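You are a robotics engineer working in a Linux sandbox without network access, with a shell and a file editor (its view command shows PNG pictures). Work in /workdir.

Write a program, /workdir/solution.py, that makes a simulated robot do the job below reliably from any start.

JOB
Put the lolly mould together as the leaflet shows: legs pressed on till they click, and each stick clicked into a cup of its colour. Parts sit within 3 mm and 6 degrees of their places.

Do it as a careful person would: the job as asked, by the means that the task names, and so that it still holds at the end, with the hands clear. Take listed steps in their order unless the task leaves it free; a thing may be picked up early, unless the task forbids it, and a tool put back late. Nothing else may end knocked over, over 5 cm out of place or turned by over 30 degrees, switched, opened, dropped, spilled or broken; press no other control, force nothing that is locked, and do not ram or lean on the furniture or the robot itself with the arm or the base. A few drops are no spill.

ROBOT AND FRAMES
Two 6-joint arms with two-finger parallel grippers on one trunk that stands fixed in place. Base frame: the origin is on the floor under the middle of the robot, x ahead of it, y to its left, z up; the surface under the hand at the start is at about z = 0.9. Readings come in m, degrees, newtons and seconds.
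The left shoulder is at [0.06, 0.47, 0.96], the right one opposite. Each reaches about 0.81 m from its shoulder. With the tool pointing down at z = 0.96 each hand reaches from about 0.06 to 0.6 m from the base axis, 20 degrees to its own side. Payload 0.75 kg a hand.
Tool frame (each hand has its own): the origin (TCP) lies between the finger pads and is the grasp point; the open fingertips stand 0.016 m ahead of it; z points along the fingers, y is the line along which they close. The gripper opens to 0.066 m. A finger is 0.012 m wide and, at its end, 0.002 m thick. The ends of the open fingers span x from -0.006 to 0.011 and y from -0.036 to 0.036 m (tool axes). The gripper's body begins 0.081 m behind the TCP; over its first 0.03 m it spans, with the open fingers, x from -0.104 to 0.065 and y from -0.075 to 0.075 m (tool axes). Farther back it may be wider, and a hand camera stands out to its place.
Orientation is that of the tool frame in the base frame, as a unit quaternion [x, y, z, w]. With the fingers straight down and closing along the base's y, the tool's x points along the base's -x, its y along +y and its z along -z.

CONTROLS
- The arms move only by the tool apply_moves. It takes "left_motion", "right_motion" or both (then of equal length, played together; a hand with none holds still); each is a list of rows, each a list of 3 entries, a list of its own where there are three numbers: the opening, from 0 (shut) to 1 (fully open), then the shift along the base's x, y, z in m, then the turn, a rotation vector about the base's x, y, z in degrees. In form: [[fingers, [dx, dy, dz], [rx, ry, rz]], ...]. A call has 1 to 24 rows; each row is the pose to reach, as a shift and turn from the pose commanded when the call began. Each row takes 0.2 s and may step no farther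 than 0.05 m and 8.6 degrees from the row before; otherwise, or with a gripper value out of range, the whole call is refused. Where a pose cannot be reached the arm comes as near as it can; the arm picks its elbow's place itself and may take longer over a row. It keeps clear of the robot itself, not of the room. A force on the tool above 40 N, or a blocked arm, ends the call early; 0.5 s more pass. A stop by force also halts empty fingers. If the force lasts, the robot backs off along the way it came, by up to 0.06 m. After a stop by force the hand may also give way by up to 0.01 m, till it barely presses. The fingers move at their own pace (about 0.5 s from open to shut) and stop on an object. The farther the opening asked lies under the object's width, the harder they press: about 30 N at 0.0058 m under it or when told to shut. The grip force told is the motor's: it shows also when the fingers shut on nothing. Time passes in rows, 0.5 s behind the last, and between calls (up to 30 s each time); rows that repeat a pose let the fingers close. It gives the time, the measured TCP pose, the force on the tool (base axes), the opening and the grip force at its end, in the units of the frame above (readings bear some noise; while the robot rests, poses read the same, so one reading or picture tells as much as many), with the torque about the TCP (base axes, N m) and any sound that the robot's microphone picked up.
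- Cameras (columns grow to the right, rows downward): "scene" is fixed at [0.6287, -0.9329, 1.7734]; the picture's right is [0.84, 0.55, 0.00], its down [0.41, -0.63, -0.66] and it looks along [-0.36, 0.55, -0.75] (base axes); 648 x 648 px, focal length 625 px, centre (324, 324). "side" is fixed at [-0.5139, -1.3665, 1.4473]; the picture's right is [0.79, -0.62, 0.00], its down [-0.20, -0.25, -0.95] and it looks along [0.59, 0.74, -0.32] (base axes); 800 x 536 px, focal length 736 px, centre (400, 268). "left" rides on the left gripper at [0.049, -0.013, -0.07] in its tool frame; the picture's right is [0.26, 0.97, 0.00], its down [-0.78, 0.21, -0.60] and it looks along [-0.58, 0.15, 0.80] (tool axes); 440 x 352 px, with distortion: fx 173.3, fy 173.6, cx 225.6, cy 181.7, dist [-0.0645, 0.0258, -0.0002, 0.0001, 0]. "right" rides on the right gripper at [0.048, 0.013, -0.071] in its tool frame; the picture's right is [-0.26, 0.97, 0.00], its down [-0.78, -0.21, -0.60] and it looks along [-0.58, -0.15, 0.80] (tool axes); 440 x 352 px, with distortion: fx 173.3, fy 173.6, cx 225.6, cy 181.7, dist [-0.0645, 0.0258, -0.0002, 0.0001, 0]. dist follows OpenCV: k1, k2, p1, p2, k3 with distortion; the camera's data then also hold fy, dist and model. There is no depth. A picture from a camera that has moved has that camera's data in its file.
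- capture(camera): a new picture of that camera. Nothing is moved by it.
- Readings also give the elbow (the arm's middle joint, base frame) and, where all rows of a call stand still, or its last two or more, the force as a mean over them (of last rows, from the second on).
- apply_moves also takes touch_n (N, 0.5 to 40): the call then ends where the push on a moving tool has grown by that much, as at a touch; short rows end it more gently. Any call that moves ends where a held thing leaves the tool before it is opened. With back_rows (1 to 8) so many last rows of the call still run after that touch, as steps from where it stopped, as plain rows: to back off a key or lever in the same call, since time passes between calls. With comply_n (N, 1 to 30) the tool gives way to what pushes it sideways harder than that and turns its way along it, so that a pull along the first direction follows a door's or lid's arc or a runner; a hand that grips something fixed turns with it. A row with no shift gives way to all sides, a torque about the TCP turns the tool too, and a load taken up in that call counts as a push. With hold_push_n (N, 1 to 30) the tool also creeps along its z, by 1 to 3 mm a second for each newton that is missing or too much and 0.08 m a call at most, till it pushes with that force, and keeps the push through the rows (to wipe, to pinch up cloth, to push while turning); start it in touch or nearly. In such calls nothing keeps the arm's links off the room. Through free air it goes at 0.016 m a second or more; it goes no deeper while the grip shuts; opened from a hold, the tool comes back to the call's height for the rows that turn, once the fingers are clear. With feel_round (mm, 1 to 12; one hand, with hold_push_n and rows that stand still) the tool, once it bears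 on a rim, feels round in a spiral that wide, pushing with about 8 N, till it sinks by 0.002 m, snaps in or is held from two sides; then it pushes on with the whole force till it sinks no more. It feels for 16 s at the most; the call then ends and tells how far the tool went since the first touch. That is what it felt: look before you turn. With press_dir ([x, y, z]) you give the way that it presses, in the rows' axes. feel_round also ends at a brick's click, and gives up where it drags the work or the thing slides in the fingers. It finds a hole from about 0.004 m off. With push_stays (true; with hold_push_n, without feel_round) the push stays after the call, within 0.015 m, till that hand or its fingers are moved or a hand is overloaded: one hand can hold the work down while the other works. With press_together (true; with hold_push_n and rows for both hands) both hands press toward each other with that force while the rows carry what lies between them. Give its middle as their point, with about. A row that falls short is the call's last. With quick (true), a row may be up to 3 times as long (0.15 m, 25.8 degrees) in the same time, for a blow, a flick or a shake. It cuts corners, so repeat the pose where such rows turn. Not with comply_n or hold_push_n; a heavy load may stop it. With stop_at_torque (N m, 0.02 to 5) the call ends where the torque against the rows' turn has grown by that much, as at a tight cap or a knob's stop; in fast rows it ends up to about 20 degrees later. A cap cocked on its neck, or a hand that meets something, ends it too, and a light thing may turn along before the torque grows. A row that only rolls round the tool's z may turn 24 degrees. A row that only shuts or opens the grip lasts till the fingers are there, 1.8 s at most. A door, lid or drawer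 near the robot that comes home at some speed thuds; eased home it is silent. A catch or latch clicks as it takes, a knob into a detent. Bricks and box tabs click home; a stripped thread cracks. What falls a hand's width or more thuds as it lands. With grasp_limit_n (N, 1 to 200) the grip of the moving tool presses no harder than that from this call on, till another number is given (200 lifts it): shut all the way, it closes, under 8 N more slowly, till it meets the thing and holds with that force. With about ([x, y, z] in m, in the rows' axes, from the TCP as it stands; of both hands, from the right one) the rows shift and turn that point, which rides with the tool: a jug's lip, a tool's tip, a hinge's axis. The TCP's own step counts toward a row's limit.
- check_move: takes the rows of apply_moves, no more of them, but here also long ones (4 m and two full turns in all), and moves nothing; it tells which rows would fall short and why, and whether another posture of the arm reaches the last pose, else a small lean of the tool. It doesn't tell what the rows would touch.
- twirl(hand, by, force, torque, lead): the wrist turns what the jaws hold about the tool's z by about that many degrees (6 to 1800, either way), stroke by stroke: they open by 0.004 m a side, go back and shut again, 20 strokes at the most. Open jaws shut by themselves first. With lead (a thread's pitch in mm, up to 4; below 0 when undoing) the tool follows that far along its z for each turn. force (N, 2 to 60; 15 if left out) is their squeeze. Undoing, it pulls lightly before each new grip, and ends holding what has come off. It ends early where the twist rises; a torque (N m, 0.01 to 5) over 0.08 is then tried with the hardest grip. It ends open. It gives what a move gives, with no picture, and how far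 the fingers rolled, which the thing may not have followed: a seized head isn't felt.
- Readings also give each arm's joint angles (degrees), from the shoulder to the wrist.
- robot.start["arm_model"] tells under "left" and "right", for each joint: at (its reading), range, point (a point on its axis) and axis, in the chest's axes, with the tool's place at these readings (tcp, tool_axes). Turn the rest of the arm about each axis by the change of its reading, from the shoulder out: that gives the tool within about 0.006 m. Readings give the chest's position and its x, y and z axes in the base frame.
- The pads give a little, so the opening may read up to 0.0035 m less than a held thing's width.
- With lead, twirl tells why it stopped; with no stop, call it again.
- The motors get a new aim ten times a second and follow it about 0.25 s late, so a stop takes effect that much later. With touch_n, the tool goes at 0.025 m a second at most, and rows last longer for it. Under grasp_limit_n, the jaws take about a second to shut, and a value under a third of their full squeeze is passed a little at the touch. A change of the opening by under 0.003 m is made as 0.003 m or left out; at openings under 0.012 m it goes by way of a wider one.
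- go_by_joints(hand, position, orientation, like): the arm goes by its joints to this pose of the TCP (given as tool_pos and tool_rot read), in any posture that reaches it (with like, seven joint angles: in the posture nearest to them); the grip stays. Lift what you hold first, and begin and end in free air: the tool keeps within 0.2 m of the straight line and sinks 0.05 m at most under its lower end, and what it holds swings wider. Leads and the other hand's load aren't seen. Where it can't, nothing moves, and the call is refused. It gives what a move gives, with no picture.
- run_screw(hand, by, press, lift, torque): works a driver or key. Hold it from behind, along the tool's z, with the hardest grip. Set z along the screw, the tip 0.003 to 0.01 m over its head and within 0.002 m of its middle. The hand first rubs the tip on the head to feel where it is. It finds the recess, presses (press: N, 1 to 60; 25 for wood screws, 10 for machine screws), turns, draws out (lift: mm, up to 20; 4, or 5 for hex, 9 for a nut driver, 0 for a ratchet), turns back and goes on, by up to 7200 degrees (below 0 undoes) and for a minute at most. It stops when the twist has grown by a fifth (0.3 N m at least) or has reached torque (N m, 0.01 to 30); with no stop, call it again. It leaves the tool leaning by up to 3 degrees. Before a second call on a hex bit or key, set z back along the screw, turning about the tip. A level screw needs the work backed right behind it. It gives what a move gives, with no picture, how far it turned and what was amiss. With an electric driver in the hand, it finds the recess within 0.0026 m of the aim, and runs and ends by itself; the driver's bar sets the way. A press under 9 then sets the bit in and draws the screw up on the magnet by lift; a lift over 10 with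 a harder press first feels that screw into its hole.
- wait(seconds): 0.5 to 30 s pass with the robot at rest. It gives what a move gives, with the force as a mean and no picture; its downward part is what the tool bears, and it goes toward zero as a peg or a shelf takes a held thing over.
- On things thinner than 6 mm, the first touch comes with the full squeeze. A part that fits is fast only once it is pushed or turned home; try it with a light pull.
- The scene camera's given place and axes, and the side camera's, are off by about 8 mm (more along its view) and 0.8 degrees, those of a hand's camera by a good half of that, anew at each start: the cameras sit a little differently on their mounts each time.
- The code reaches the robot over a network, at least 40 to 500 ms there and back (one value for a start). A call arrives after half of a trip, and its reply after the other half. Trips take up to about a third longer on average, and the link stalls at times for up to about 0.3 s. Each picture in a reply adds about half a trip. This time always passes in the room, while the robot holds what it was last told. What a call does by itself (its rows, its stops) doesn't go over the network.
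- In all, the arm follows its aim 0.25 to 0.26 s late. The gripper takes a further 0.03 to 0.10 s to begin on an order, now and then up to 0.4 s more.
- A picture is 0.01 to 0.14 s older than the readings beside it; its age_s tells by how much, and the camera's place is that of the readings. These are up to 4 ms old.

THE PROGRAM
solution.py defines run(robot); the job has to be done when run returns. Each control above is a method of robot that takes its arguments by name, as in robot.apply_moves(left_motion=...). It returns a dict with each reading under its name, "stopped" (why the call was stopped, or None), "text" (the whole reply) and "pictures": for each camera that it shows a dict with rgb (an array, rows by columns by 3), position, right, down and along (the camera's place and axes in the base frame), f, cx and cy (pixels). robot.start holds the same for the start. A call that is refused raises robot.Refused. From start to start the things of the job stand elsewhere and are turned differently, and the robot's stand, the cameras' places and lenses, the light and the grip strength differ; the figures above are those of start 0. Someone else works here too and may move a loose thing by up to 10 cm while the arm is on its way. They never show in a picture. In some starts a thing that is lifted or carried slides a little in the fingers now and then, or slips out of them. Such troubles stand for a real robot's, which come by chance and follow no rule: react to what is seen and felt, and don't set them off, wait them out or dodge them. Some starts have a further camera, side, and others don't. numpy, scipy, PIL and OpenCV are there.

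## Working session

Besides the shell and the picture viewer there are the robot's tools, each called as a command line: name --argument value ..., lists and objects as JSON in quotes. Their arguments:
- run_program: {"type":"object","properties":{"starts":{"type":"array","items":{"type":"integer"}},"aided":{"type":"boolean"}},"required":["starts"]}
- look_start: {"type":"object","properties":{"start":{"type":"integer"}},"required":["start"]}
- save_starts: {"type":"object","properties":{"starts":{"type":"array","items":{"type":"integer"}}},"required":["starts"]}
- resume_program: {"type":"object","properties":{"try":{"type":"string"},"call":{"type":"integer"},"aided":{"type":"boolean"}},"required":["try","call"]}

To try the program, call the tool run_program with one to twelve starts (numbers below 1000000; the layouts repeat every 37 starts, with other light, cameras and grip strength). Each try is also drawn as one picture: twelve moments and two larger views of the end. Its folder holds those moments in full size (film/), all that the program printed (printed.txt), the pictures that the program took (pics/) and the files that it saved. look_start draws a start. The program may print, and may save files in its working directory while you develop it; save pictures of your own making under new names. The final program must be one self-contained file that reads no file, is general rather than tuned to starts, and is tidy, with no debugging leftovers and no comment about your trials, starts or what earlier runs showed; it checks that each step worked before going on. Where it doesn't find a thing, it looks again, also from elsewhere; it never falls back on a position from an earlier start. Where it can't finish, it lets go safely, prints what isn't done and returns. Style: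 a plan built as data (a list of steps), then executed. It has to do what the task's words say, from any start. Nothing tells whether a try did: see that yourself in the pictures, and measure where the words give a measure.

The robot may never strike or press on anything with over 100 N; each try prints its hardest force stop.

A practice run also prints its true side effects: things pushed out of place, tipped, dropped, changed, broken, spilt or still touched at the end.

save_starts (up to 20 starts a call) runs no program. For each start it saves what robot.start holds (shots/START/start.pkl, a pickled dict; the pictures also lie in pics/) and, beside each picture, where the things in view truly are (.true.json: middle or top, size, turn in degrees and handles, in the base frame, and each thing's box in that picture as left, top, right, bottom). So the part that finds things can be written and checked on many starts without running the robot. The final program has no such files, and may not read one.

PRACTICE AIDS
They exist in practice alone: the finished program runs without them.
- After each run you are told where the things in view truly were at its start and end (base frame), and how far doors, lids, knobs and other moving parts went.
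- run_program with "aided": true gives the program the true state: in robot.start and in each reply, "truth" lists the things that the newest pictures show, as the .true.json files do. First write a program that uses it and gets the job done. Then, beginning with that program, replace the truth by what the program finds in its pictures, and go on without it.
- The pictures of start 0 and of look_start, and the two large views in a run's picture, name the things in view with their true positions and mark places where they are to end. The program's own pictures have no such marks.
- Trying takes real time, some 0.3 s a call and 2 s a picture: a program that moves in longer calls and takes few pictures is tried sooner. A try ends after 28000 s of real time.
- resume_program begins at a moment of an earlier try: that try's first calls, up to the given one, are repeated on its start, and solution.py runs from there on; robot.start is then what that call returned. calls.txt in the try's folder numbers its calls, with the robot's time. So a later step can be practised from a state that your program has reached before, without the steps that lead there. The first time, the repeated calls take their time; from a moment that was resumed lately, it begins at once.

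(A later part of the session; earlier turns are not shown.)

View /workdir/v/a.png

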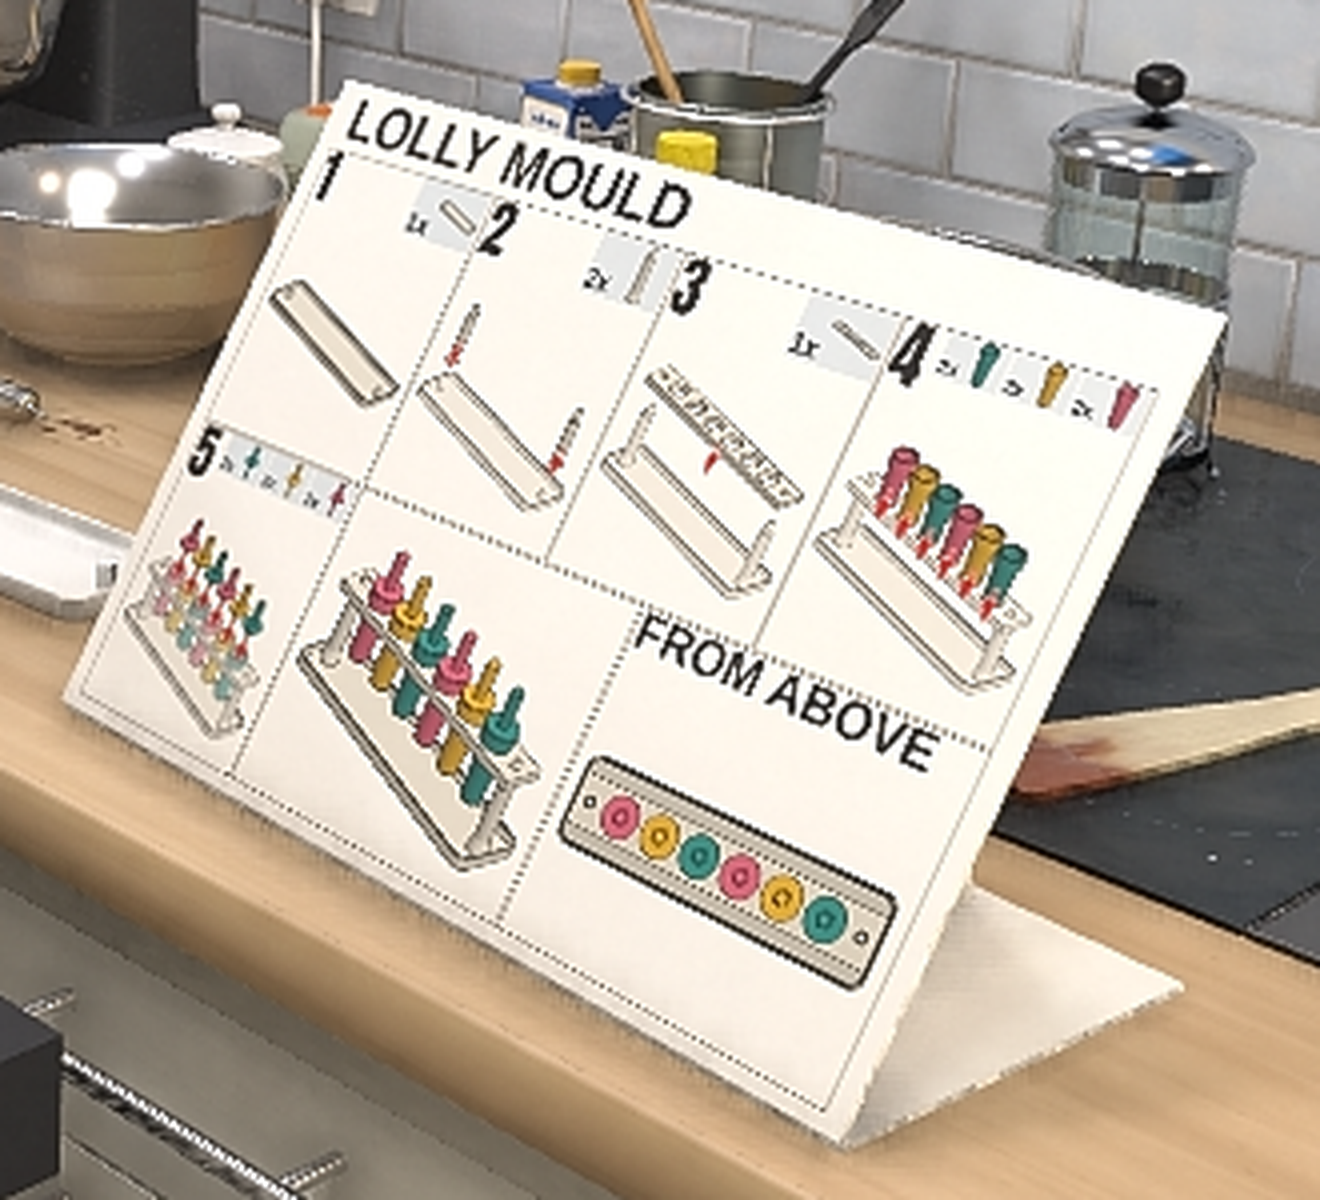

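View /workdir/v/b.png

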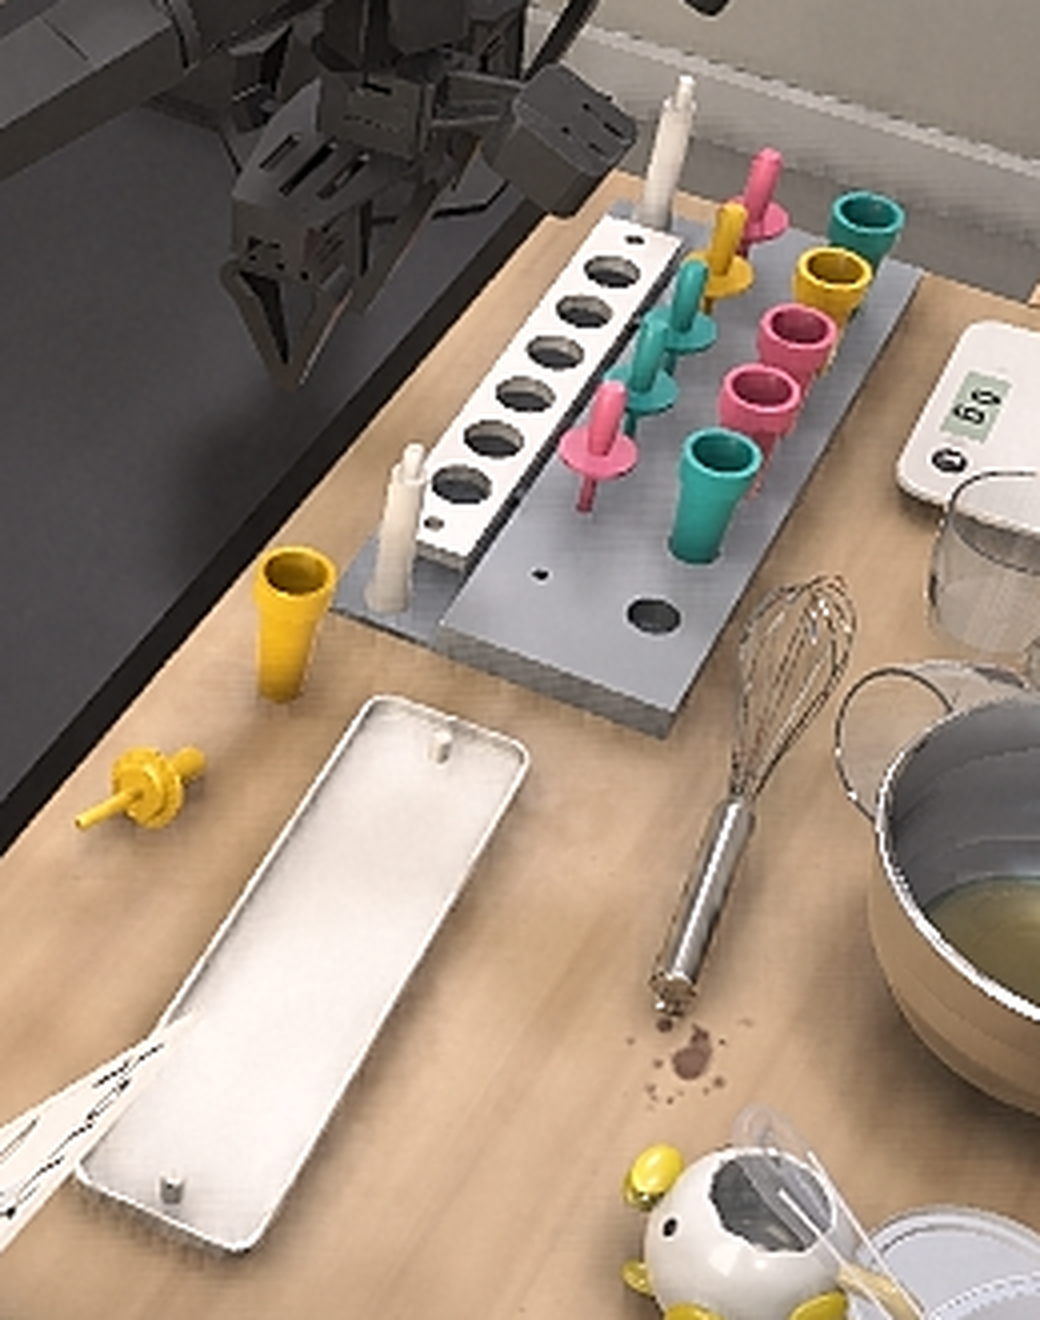

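```bash
cd /workdir; python3 -c "
import json,glob
for s in range(37):
    th={}
    for c in ['scene','left','right','side']:
        try: d=json.load(open(f'shots/{s}/pics/000_{c}.true.json'))
        except: continue
        for t in d['things']: th[(t['name'],tuple(t['centre']))]=t
    print('---',s,len(th))
    for k,t in sorted(th.items()):
        if t['name'] in('mould stand','holder bar','stand leg') or t['tilt']>3 or t['foot_top_z'][0]<0.903 or t['name'] not in ('lolly cup','lolly stick'): print('  ',t['name'],t['centre'],t['size'],t['yaw'],t['tilt'],t['foot_top_z'])
" | head -300
```

```text
--- 0 16
   holder bar [0.297, 0.175, 0.919] [0.322, 0.048, 0.01] -88.0 0 [0.914, 0.924]
   lolly cup [0.284, -0.1, 0.939] [0.038, 0.036, 0.078] 20.0 0 [0.9, 0.978]
   lolly stick [0.269, -0.215, 0.92] [0.039, 0.039, 0.095] 123.0 107 [0.883, 0.957]
   mould stand [0.38, -0.247, 0.908] [0.33, 0.085, 0.017] 93.0 0 [0.9, 0.917]
   stand leg [0.287, 0.366, 0.955] [0.024, 0.024, 0.098] -88.0 0 [0.906, 1.004]
   stand leg [0.302, -0.016, 0.955] [0.024, 0.024, 0.098] -88.0 0 [0.906, 1.004]
--- 1 16
   holder bar [0.393, 0.178, 0.919] [0.322, 0.048, 0.01] -88.0 0 [0.914, 0.924]
   lolly stick [0.358, -0.111, 0.92] [0.039, 0.039, 0.095] 61.0 107 [0.883, 0.957]
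   mould stand [0.47, -0.24, 0.908] [0.33, 0.085, 0.017] -90.0 0 [0.9, 0.917]
   stand leg [0.384, 0.369, 0.955] [0.024, 0.024, 0.098] -88.0 0 [0.906, 1.004]
   stand leg [0.396, -0.013, 0.955] [0.024, 0.024, 0.098] -88.0 0 [0.906, 1.004]
--- 2 16
   holder bar [0.406, 0.17, 0.919] [0.322, 0.048, 0.01] -90.0 0 [0.914, 0.924]
   lolly stick [0.375, -0.113, 0.92] [0.039, 0.039, 0.095] 53.0 107 [0.883, 0.957]
   mould stand [0.483, -0.225, 0.908] [0.33, 0.085, 0.017] -90.0 0 [0.9, 0.917]
   stand leg [0.403, -0.021, 0.955] [0.024, 0.024, 0.098] -90.0 0 [0.906, 1.004]
   stand leg [0.403, 0.361, 0.955] [0.024, 0.024, 0.098] -90.0 0 [0.906, 1.004]
--- 3 16
   holder bar [0.293, 0.231, 0.919] [0.322, 0.048, 0.01] -92.0 0 [0.914, 0.924]
   lolly cup [0.25, -0.075, 0.939] [0.038, 0.036, 0.078] 83.0 0 [0.9, 0.978]
   lolly cup [0.483, 0.181, 0.939] [0.038, 0.036, 0.078] -3.0 0 [0.9, 0.978]
   mould stand [0.351, -0.213, 0.908] [0.33, 0.085, 0.017] -98.0 0 [0.9, 0.917]
   stand leg [0.285, 0.04, 0.955] [0.024, 0.024, 0.098] -92.0 0 [0.906, 1.004]
   stand leg [0.296, 0.422, 0.955] [0.024, 0.024, 0.098] -92.0 0 [0.906, 1.004]
--- 4 16
   holder bar [0.306, 0.17, 0.919] [0.322, 0.048, 0.01] -90.0 0 [0.914, 0.924]
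   lolly cup [0.288, -0.082, 0.939] [0.038, 0.036, 0.078] 164.0 0 [0.9, 0.978]
   mould stand [0.374, -0.23, 0.908] [0.33, 0.085, 0.017] -89.0 0 [0.9, 0.917]
   stand leg [0.303, -0.021, 0.955] [0.024, 0.024, 0.098] -90.0 0 [0.906, 1.004]
   stand leg [0.303, 0.361, 0.955] [0.024, 0.024, 0.098] -90.0 0 [0.906, 1.004]
--- 5 16
   holder bar [0.356, 0.27, 0.919] [0.322, 0.048, 0.01] -90.0 0 [0.914, 0.924]
   lolly cup [0.299, 0.084, 0.939] [0.038, 0.036, 0.078] -3.0 0 [0.9, 0.978]
   lolly stick [0.321, -0.074, 0.92] [0.039, 0.039, 0.095] 133.0 107 [0.883, 0.957]
   mould stand [0.416, -0.168, 0.908] [0.33, 0.085, 0.017] -90.0 0 [0.9, 0.917]
   stand leg [0.353, 0.079, 0.955] [0.024, 0.024, 0.098] -90.0 0 [0.906, 1.004]
   stand leg [0.353, 0.461, 0.955] [0.024, 0.024, 0.098] -90.0 0 [0.906, 1.004]
--- 6 16
   holder bar [0.342, 0.071, 0.919] [0.322, 0.048, 0.01] -87.0 0 [0.914, 0.924]
   lolly cup [0.317, -0.188, 0.939] [0.038, 0.036, 0.078] -27.0 0 [0.9, 0.978]
   lolly stick [0.317, -0.253, 0.92] [0.039, 0.039, 0.095] 137.0 107 [0.883, 0.957]
   mould stand [0.427, -0.324, 0.908] [0.33, 0.085, 0.017] -94.0 0 [0.9, 0.917]
   stand leg [0.331, 0.262, 0.955] [0.024, 0.024, 0.098] -87.0 0 [0.906, 1.004]
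   stand leg [0.348, -0.12, 0.955] [0.024, 0.024, 0.098] -87.0 0 [0.906, 1.004]
--- 7 16
   holder bar [0.28, 0.233, 0.919] [0.322, 0.048, 0.01] -90.0 0 [0.914, 0.924]
   mould stand [0.363, -0.198, 0.908] [0.33, 0.085, 0.017] -93.0 0 [0.9, 0.917]
   stand leg [0.276, 0.424, 0.955] [0.024, 0.024, 0.098] -90.0 0 [0.906, 1.004]
   stand leg [0.277, 0.042, 0.955] [0.024, 0.024, 0.098] -90.0 0 [0.906, 1.004]
--- 8 16
   holder bar [0.344, 0.233, 0.919] [0.322, 0.048, 0.01] -90.0 0 [0.914, 0.924]
   lolly cup [0.536, 0.208, 0.939] [0.038, 0.036, 0.078] -171.0 0 [0.9, 0.978]
   lolly stick [0.306, -0.086, 0.92] [0.039, 0.039, 0.095] -66.0 107 [0.883, 0.957]
   mould stand [0.423, -0.196, 0.908] [0.33, 0.085, 0.017] -86.0 0 [0.9, 0.917]
   stand leg [0.34, 0.424, 0.955] [0.024, 0.024, 0.098] -90.0 0 [0.906, 1.004]
   stand leg [0.342, 0.042, 0.955] [0.024, 0.024, 0.098] -90.0 0 [0.906, 1.004]
--- 9 16
   holder bar [0.29, 0.227, 0.919] [0.322, 0.048, 0.01] -91.0 0 [0.914, 0.924]
   lolly cup [0.256, -0.146, 0.939] [0.038, 0.036, 0.078] 117.0 0 [0.9, 0.978]
   lolly cup [0.263, -0.027, 0.939] [0.038, 0.036, 0.078] 172.0 0 [0.9, 0.978]
   lolly cup [0.483, 0.201, 0.939] [0.038, 0.036, 0.078] -26.0 0 [0.9, 0.978]
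   mould stand [0.362, -0.175, 0.908] [0.33, 0.085, 0.017] -89.0 0 [0.9, 0.917]
   stand leg [0.283, 0.036, 0.955] [0.024, 0.024, 0.098] -91.0 0 [0.906, 1.004]
   stand leg [0.29, 0.418, 0.955] [0.024, 0.024, 0.098] -91.0 0 [0.906, 1.004]
--- 10 16
   holder bar [0.291, 0.177, 0.919] [0.322, 0.048, 0.01] -88.0 0 [0.914, 0.924]
   lolly cup [0.487, 0.148, 0.939] [0.038, 0.036, 0.078] -125.0 0 [0.9, 0.978]
   lolly stick [0.261, -0.229, 0.921] [0.039, 0.039, 0.095] -15.0 108 [0.888, 0.954]
   lolly stick [0.269, -0.111, 0.921] [0.039, 0.039, 0.095] -51.0 108 [0.888, 0.954]
   mould stand [0.377, -0.241, 0.908] [0.33, 0.085, 0.017] -91.0 0 [0.9, 0.917]
   stand leg [0.281, 0.368, 0.955] [0.024, 0.024, 0.098] -88.0 0 [0.906, 1.004]
   stand leg [0.295, -0.014, 0.955] [0.024, 0.024, 0.098] -88.0 0 [0.906, 1.004]
--- 11 16
   holder bar [0.406, 0.12, 0.919] [0.322, 0.048, 0.01] -90.0 0 [0.914, 0.924]
   lolly cup [0.378, -0.295, 0.939] [0.038, 0.036, 0.078] 33.0 0 [0.9, 0.978]
   lolly stick [0.359, -0.154, 0.921] [0.039, 0.039, 0.095] 136.0 108 [0.888, 0.954]
   mould stand [0.476, -0.287, 0.908] [0.33, 0.085, 0.017] -90.0 0 [0.9, 0.917]
   stand leg [0.403, -0.071, 0.955] [0.024, 0.024, 0.098] -90.0 0 [0.906, 1.004]
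   stand leg [0.403, 0.311, 0.955] [0.024, 0.024, 0.098] -90.0 0 [0.906, 1.004]
--- 12 16
   holder bar [0.406, 0.17, 0.919] [0.322, 0.048, 0.01] -90.0 0 [0.914, 0.924]
   mould stand [0.442, -0.275, 0.908] [0.33, 0.085, 0.017] -78.0 0 [0.9, 0.917]
   stand leg [0.403, -0.021, 0.955] [0.024, 0.024, 0.098] -90.0 0 [0.906, 1.004]
   stand leg [0.403, 0.361, 0.955] [0.024, 0.024, 0.098] -90.0 0 [0.906, 1.004]
--- 13 16
   holder bar [0.356, 0.17, 0.919] [0.322, 0.048, 0.01] -90.0 0 [0.914, 0.924]
   lolly cup [0.318, -0.161, 0.939] [0.038, 0.036, 0.078] 82.0 0 [0.9, 0.978]
   lolly stick [0.542, 0.169, 0.92] [0.039, 0.039, 0.095] 77.0 107 [0.883, 0.957]
   mould stand [0.42, -0.24, 0.908] [0.33, 0.085, 0.017] -90.0 0 [0.9, 0.917]
   stand leg [0.353, -0.021, 0.955] [0.024, 0.024, 0.098] -90.0 0 [0.906, 1.004]
   stand leg [0.353, 0.361, 0.955] [0.024, 0.024, 0.098] -90.0 0 [0.906, 1.004]
--- 14 16
   holder bar [0.391, 0.231, 0.919] [0.322, 0.048, 0.01] -88.0 0 [0.914, 0.924]
   lolly stick [0.584, 0.191, 0.921] [0.039, 0.039, 0.095] -99.0 108 [0.888, 0.954]
   mould stand [0.465, -0.175, 0.908] [0.33, 0.085, 0.017] -93.0 0 [0.9, 0.917]
   stand leg [0.382, 0.422, 0.955] [0.024, 0.024, 0.098] -88.0 0 [0.906, 1.004]
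   stand leg [0.393, 0.04, 0.955] [0.024, 0.024, 0.098] -88.0 0 [0.906, 1.004]
--- 15 16
   holder bar [0.306, 0.22, 0.919] [0.322, 0.048, 0.01] -90.0 0 [0.914, 0.924]
   lolly cup [0.487, 0.212, 0.939] [0.038, 0.036, 0.078] -91.0 0 [0.9, 0.978]
   lolly stick [0.236, 0.016, 0.92] [0.039, 0.039, 0.095] -116.0 107 [0.883, 0.957]
   lolly stick [0.274, -0.052, 0.92] [0.039, 0.039, 0.095] 180.0 107 [0.883, 0.957]
   mould stand [0.373, -0.18, 0.908] [0.33, 0.085, 0.017] -90.0 0 [0.9, 0.917]
   stand leg [0.303, 0.029, 0.955] [0.024, 0.024, 0.098] -90.0 0 [0.906, 1.004]
   stand leg [0.303, 0.411, 0.955] [0.024, 0.024, 0.098] -90.0 0 [0.906, 1.004]
--- 16 16
   holder bar [0.356, 0.17, 0.919] [0.322, 0.048, 0.01] -90.0 0 [0.914, 0.924]
   lolly stick [0.307, -0.228, 0.92] [0.039, 0.039, 0.095] 68.0 107 [0.883, 0.957]
   mould stand [0.42, -0.24, 0.908] [0.33, 0.085, 0.017] -90.0 0 [0.9, 0.917]
   stand leg [0.353, -0.021, 0.955] [0.024, 0.024, 0.098] -90.0 0 [0.906, 1.004]
   stand leg [0.353, 0.361, 0.955] [0.024, 0.024, 0.098] -90.0 0 [0.906, 1.004]
--- 17 16
   holder bar [0.341, 0.232, 0.919] [0.322, 0.048, 0.01] -92.0 0 [0.914, 0.924]
   lolly cup [0.533, 0.212, 0.939] [0.038, 0.036, 0.078] 175.0 0 [0.9, 0.978]
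   mould stand [0.425, -0.178, 0.908] [0.33, 0.085, 0.017] -93.0 0 [0.9, 0.917]
   stand leg [0.331, 0.041, 0.955] [0.024, 0.024, 0.098] -92.0 0 [0.906, 1.004]
   stand leg [0.344, 0.422, 0.955] [0.024, 0.024, 0.098] -92.0 0 [0.906, 1.004]
--- 18 16
   holder bar [0.281, 0.134, 0.919] [0.322, 0.048, 0.01] -90.0 0 [0.914, 0.924]
   lolly cup [0.449, 0.1, 0.939] [0.038, 0.036, 0.078] -93.0 0 [0.9, 0.978]
   lolly stick [0.286, -0.274, 0.92] [0.039, 0.039, 0.095] 37.0 107 [0.883, 0.957]
   mould stand [0.386, -0.312, 0.908] [0.33, 0.085, 0.017] -88.0 0 [0.9, 0.917]
   stand leg [0.276, 0.325, 0.955] [0.024, 0.024, 0.098] -90.0 0 [0.906, 1.004]
   stand leg [0.28, -0.057, 0.955] [0.024, 0.024, 0.098] -90.0 0 [0.906, 1.004]
--- 19 16
   holder bar [0.286, 0.222, 0.919] [0.322, 0.048, 0.01] -89.0 0 [0.914, 0.924]
   lolly cup [0.256, -0.135, 0.939] [0.038, 0.036, 0.078] -96.0 0 [0.9, 0.978]
   mould stand [0.337, -0.213, 0.908] [0.33, 0.085, 0.017] -89.0 0 [0.9, 0.917]
   stand leg [0.281, 0.412, 0.955] [0.024, 0.024, 0.098] -89.0 0 [0.906, 1.004]
   stand leg [0.285, 0.031, 0.955] [0.024, 0.024, 0.098] -89.0 0 [0.906, 1.004]
--- 20 16
   holder bar [0.306, 0.12, 0.919] [0.322, 0.048, 0.01] -90.0 0 [0.914, 0.924]
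   lolly cup [0.277, -0.242, 0.939] [0.038, 0.036, 0.078] 50.0 0 [0.9, 0.978]
   lolly stick [0.273, -0.173, 0.921] [0.039, 0.039, 0.095] -180.0 108 [0.888, 0.954]
   mould stand [0.39, -0.297, 0.908] [0.33, 0.085, 0.017] -91.0 0 [0.9, 0.917]
   stand leg [0.303, -0.071, 0.955] [0.024, 0.024, 0.098] -90.0 0 [0.906, 1.004]
   stand leg [0.303, 0.311, 0.955] [0.024, 0.024, 0.098] -90.0 0 [0.906, 1.004]
--- 21 16
   holder bar [0.333, 0.189, 0.919] [0.322, 0.048, 0.01] -90.0 0 [0.914, 0.924]
   lolly cup [0.322, -0.07, 0.939] [0.038, 0.036, 0.078] -20.0 0 [0.9, 0.978]
   lolly cup [0.533, 0.15, 0.939] [0.038, 0.036, 0.078] 22.0 0 [0.9, 0.978]
   lolly stick [0.308, -0.164, 0.92] [0.039, 0.039, 0.095] 36.0 107 [0.883, 0.957]
   mould stand [0.431, -0.22, 0.908] [0.33, 0.085, 0.017] -88.0 0 [0.9, 0.917]
   stand leg [0.329, -0.002, 0.955] [0.024, 0.024, 0.098] -90.0 0 [0.906, 1.004]
   stand leg [0.331, 0.38, 0.955] [0.024, 0.024, 0.098] -90.0 0 [0.906, 1.004]
--- 22 16
   holder bar [0.356, 0.12, 0.919] [0.322, 0.048, 0.01] -90.0 0 [0.914, 0.924]
   lolly cup [0.299, -0.145, 0.939] [0.038, 0.036, 0.078] 86.0 0 [0.9, 0.978]
   lolly cup [0.539, 0.094, 0.939] [0.038, 0.036, 0.078] 86.0 0 [0.9, 0.978]
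   mould stand [0.398, -0.279, 0.908] [0.33, 0.085, 0.017] -84.0 0 [0.9, 0.917]
   stand leg [0.353, -0.071, 0.955] [0.024, 0.024, 0.098] -90.0 0 [0.906, 1.004]
   stand leg [0.353, 0.311, 0.955] [0.024, 0.024, 0.098] -90.0 0 [0.906, 1.004]
--- 23 16
   holder bar [0.406, 0.17, 0.919] [0.322, 0.048, 0.01] -90.0 0 [0.914, 0.924]
   lolly cup [0.349, 0.229, 0.939] [0.038, 0.036, 0.078] 0.0 0 [0.9, 0.978]
   mould stand [0.444, -0.307, 0.908] [0.33, 0.085, 0.017] -95.0 0 [0.9, 0.917]
   stand leg [0.403, -0.021, 0.955] [0.024, 0.024, 0.098] -90.0 0 [0.906, 1.004]
   stand leg [0.403, 0.361, 0.955] [0.024, 0.024, 0.098] -90.0 0 [0.906, 1.004]
--- 24 16
   holder bar [0.406, 0.12, 0.919] [0.322, 0.048, 0.01] -90.0 0 [0.914, 0.924]
   lolly stick [0.37, -0.129, 0.92] [0.039, 0.039, 0.095] -150.0 107 [0.883, 0.957]
   mould stand [0.47, -0.29, 0.908] [0.33, 0.085, 0.017] -90.0 0 [0.9, 0.917]
   stand leg [0.403, -0.071, 0.955] [0.024, 0.024, 0.098] -90.0 0 [0.906, 1.004]
   stand leg [0.403, 0.311, 0.955] [0.024, 0.024, 0.098] -90.0 0 [0.906, 1.004]
--- 25 16
   holder bar [0.284, 0.073, 0.919] [0.322, 0.048, 0.01] -88.0 0 [0.914, 0.924]
   lolly cup [0.452, -0.429, 0.939] [0.038, 0.036, 0.078] -10.0 0 [0.9, 0.978]
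   lolly cup [0.484, 0.045, 0.939] [0.038, 0.036, 0.078] -105.0 0 [0.9, 0.978]
   lolly stick [0.277, -0.235, 0.921] [0.039, 0.039, 0.095] -30.0 108 [0.888, 0.954]
   mould stand [0.37, -0.34, 0.908] [0.33, 0.085, 0.017] -90.0 0 [0.9, 0.917]
   stand leg [0.276, 0.264, 0.955] [0.024, 0.024, 0.098] -88.0 0 [0.906, 1.004]
   stand leg [0.286, -0.118, 0.955] [0.024, 0.024, 0.098] -88.0 0 [0.906, 1.004]
--- 26 16
   holder bar [0.306, 0.17, 0.919] [0.322, 0.048, 0.01] -90.0 0 [0.914, 0.924]
   lolly cup [0.272, -0.228, 0.939] [0.038, 0.036, 0.078] -29.0 0 [0.9, 0.978]
   lolly stick [0.479, -0.29, 0.92] [0.039, 0.039, 0.095] -114.0 107 [0.883, 0.957]
   mould stand [0.365, -0.222, 0.908] [0.33, 0.085, 0.017] -93.0 0 [0.9, 0.917]
   stand leg [0.303, -0.021, 0.955] [0.024, 0.024, 0.098] -90.0 0 [0.906, 1.004]
   stand leg [0.303, 0.361, 0.955] [0.024, 0.024, 0.098] -90.0 0 [0.906, 1.004]
--- 27 16
   holder bar [0.306, 0.22, 0.919] [0.322, 0.048, 0.01] -90.0 0 [0.914, 0.924]
   lolly cup [0.482, 0.186, 0.939] [0.038, 0.036, 0.078] -5.0 0 [0.9, 0.978]
   lolly stick [0.26, -0.188, 0.92] [0.039, 0.039, 0.095] -101.0 107 [0.883, 0.957]
   mould stand [0.381, -0.207, 0.908] [0.33, 0.085, 0.017] -87.0 0 [0.9, 0.917]
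   stand leg [0.303, 0.029, 0.955] [0.024, 0.024, 0.098] -90.0 0 [0.906, 1.004]
   stand leg [0.303, 0.411, 0.955] [0.024, 0.024, 0.098] -90.0 0 [0.906, 1.004]
--- 28 16
   holder bar [0.297, 0.181, 0.919] [0.322, 0.048, 0.01] -88.0 0 [0.914, 0.924]
   lolly cup [0.489, 0.163, 0.939] [0.038, 0.036, 0.078] 1.0 0 [0.9, 0.978]
   lolly stick [0.272, -0.098, 0.921] [0.039, 0.039, 0.095] 129.0 108 [0.888, 0.954]
   mould stand [0.382, -0.24, 0.908] [0.33, 0.085, 0.017] -93.0 0 [0.9, 0.917]
   stand leg [0.287, 0.372, 0.955] [0.024, 0.024, 0.098] -88.0 0 [0.906, 1.004]
   stand leg [0.3, -0.01, 0.955] [0.024, 0.024, 0.098] -88.0 0 [0.906, 1.004]
--- 29 16
   holder bar [0.356, 0.12, 0.919] [0.322, 0.048, 0.01] -90.0 0 [0.914, 0.924]
   lolly cup [0.438, -0.112, 0.939] [0.038, 0.036, 0.078] -136.0 0 [0.9, 0.978]
   lolly stick [0.533, 0.117, 0.921] [0.039, 0.039, 0.095] 100.0 108 [0.888, 0.954]
   mould stand [0.394, -0.332, 0.908] [0.33, 0.085, 0.017] -106.0 0 [0.9, 0.917]
   stand leg [0.353, -0.071, 0.955] [0.024, 0.024, 0.098] -90.0 0 [0.906, 1.004]
   stand leg [0.353, 0.311, 0.955] [0.024, 0.024, 0.098] -90.0 0 [0.906, 1.004]
--- 30 16
   holder bar [0.298, 0.226, 0.919] [0.322, 0.048, 0.01] -89.0 0 [0.914, 0.924]
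   lolly cup [0.403, -0.068, 0.939] [0.038, 0.036, 0.078] -143.0 0 [0.9, 0.978]
   lolly stick [0.479, 0.207, 0.921] [0.039, 0.039, 0.095] -90.0 108 [0.888, 0.954]
   mould stand [0.305, -0.172, 0.908] [0.33, 0.085, 0.017] 93.0 0 [0.9, 0.917]
   stand leg [0.293, 0.417, 0.955] [0.024, 0.024, 0.098] -89.0 0 [0.906, 1.004]
   stand leg [0.298, 0.035, 0.955] [0.024, 0.024, 0.098] -89.0 0 [0.906, 1.004]
--- 31 16
   holder bar [0.287, 0.14, 0.919] [0.322, 0.048, 0.01] -91.0 0 [0.914, 0.924]
   lolly cup [0.28, -0.116, 0.939] [0.038, 0.036, 0.078] -165.0 0 [0.9, 0.978]
   lolly cup [0.48, 0.108, 0.939] [0.038, 0.036, 0.078] 105.0 0 [0.9, 0.978]
   mould stand [0.377, -0.332, 0.908] [0.33, 0.085, 0.017] -90.0 0 [0.9, 0.917]
   stand leg [0.28, -0.051, 0.955] [0.024, 0.024, 0.098] -91.0 0 [0.906, 1.004]
   stand leg [0.288, 0.331, 0.955] [0.024, 0.024, 0.098] -91.0 0 [0.906, 1.004]
--- 32 16
   holder bar [0.456, 0.27, 0.919] [0.322, 0.048, 0.01] -90.0 0 [0.914, 0.924]
   lolly stick [0.422, -0.031, 0.92] [0.039, 0.039, 0.095] -176.0 107 [0.883, 0.957]
   mould stand [0.536, -0.145, 0.908] [0.33, 0.085, 0.017] -88.0 0 [0.9, 0.917]
   stand leg [0.453, 0.079, 0.955] [0.024, 0.024, 0.098] -90.0 0 [0.906, 1.004]
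   stand leg [0.453, 0.461, 0.955] [0.024, 0.024, 0.098] -90.0 0 [0.906, 1.004]
--- 33 16
   holder bar [0.293, 0.128, 0.919] [0.322, 0.048, 0.01] -93.0 0 [0.914, 0.924]
   lolly cup [0.283, -0.146, 0.939] [0.038, 0.036, 0.078] -168.0 0 [0.9, 0.978]
   lolly cup [0.488, 0.106, 0.939] [0.038, 0.036, 0.078] 179.0 0 [0.9, 0.978]
   lolly stick [0.255, -0.341, 0.92] [0.039, 0.039, 0.095] -85.0 107 [0.883, 0.957]
   mould stand [0.371, -0.291, 0.908] [0.33, 0.085, 0.017] -89.0 0 [0.9, 0.917]
   stand leg [0.279, -0.062, 0.955] [0.024, 0.024, 0.098] -93.0 0 [0.906, 1.004]
   stand leg [0.301, 0.319, 0.955] [0.024, 0.024, 0.098] -93.0 0 [0.906, 1.004]
--- 34 16
   holder bar [0.356, 0.22, 0.919] [0.322, 0.048, 0.01] -90.0 0 [0.914, 0.924]
   lolly cup [0.31, -0.134, 0.939] [0.038, 0.036, 0.078] -164.0 0 [0.9, 0.978]
   lolly cup [0.528, 0.19, 0.939] [0.038, 0.036, 0.078] -49.0 0 [0.9, 0.978]
   mould stand [0.419, -0.191, 0.908] [0.33, 0.085, 0.017] -94.0 0 [0.9, 0.917]
   stand leg [0.353, 0.029, 0.955] [0.024, 0.024, 0.098] -90.0 0 [0.906, 1.004]
   stand leg [0.353, 0.411, 0.955] [0.024, 0.024, 0.098] -90.0 0 [0.906, 1.004]
--- 35 16
   holder bar [0.306, 0.12, 0.919] [0.322, 0.048, 0.01] -90.0 0 [0.914, 0.924]
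   lolly cup [0.484, 0.096, 0.939] [0.038, 0.036, 0.078] -174.0 0 [0.9, 0.978]
   mould stand [0.366, -0.286, 0.908] [0.33, 0.085, 0.017] -92.0 0 [0.9, 0.917]
   stand leg [0.303, -0.071, 0.955] [0.024, 0.024, 0.098] -90.0 0 [0.906, 1.004]
   stand leg [0.303, 0.311, 0.955] [0.024, 0.024, 0.098] -90.0 0 [0.906, 1.004]
--- 36 16
   holder bar [0.301, 0.229, 0.919] [0.322, 0.048, 0.01] -90.0 0 [0.914, 0.924]
   lolly cup [0.4, -0.027, 0.939] [0.038, 0.036, 0.078] 112.0 0 [0.9, 0.978]
   lolly cup [0.488, 0.192, 0.939] [0.038, 0.036, 0.078] -92.0 0 [0.9, 0.978]
   lolly stick [0.428, -0.228, 0.92] [0.039, 0.039, 0.095] 130.0 107 [0.883, 0.957]
   mould stand [0.279, -0.224, 0.908] [0.33, 0.085, 0.017] 91.0 0 [0.9, 0.917]
   stand leg [0.297, 0.42, 0.955] [0.024, 0.024, 0.098] -90.0 0 [0.906, 1.004]
   stand leg [0.298, 0.038, 0.955] [0.024, 0.024, 0.098] -90.0 0 [0.906, 1.004]
```

```bash
cd /workdir; python3 -c "
from PIL import Image
for k in range(4):
    W=Image.new('RGB',(648*3,648*3))
    for i in range(9):
        s=k*9+i+1
        W.paste(Image.open(f'shots/{s}/pics/000_scene.png'),((i%3)*648,(i//3)*648))
    W.save(f'v/m{k}.png')
"
```

```text
(no output)
```

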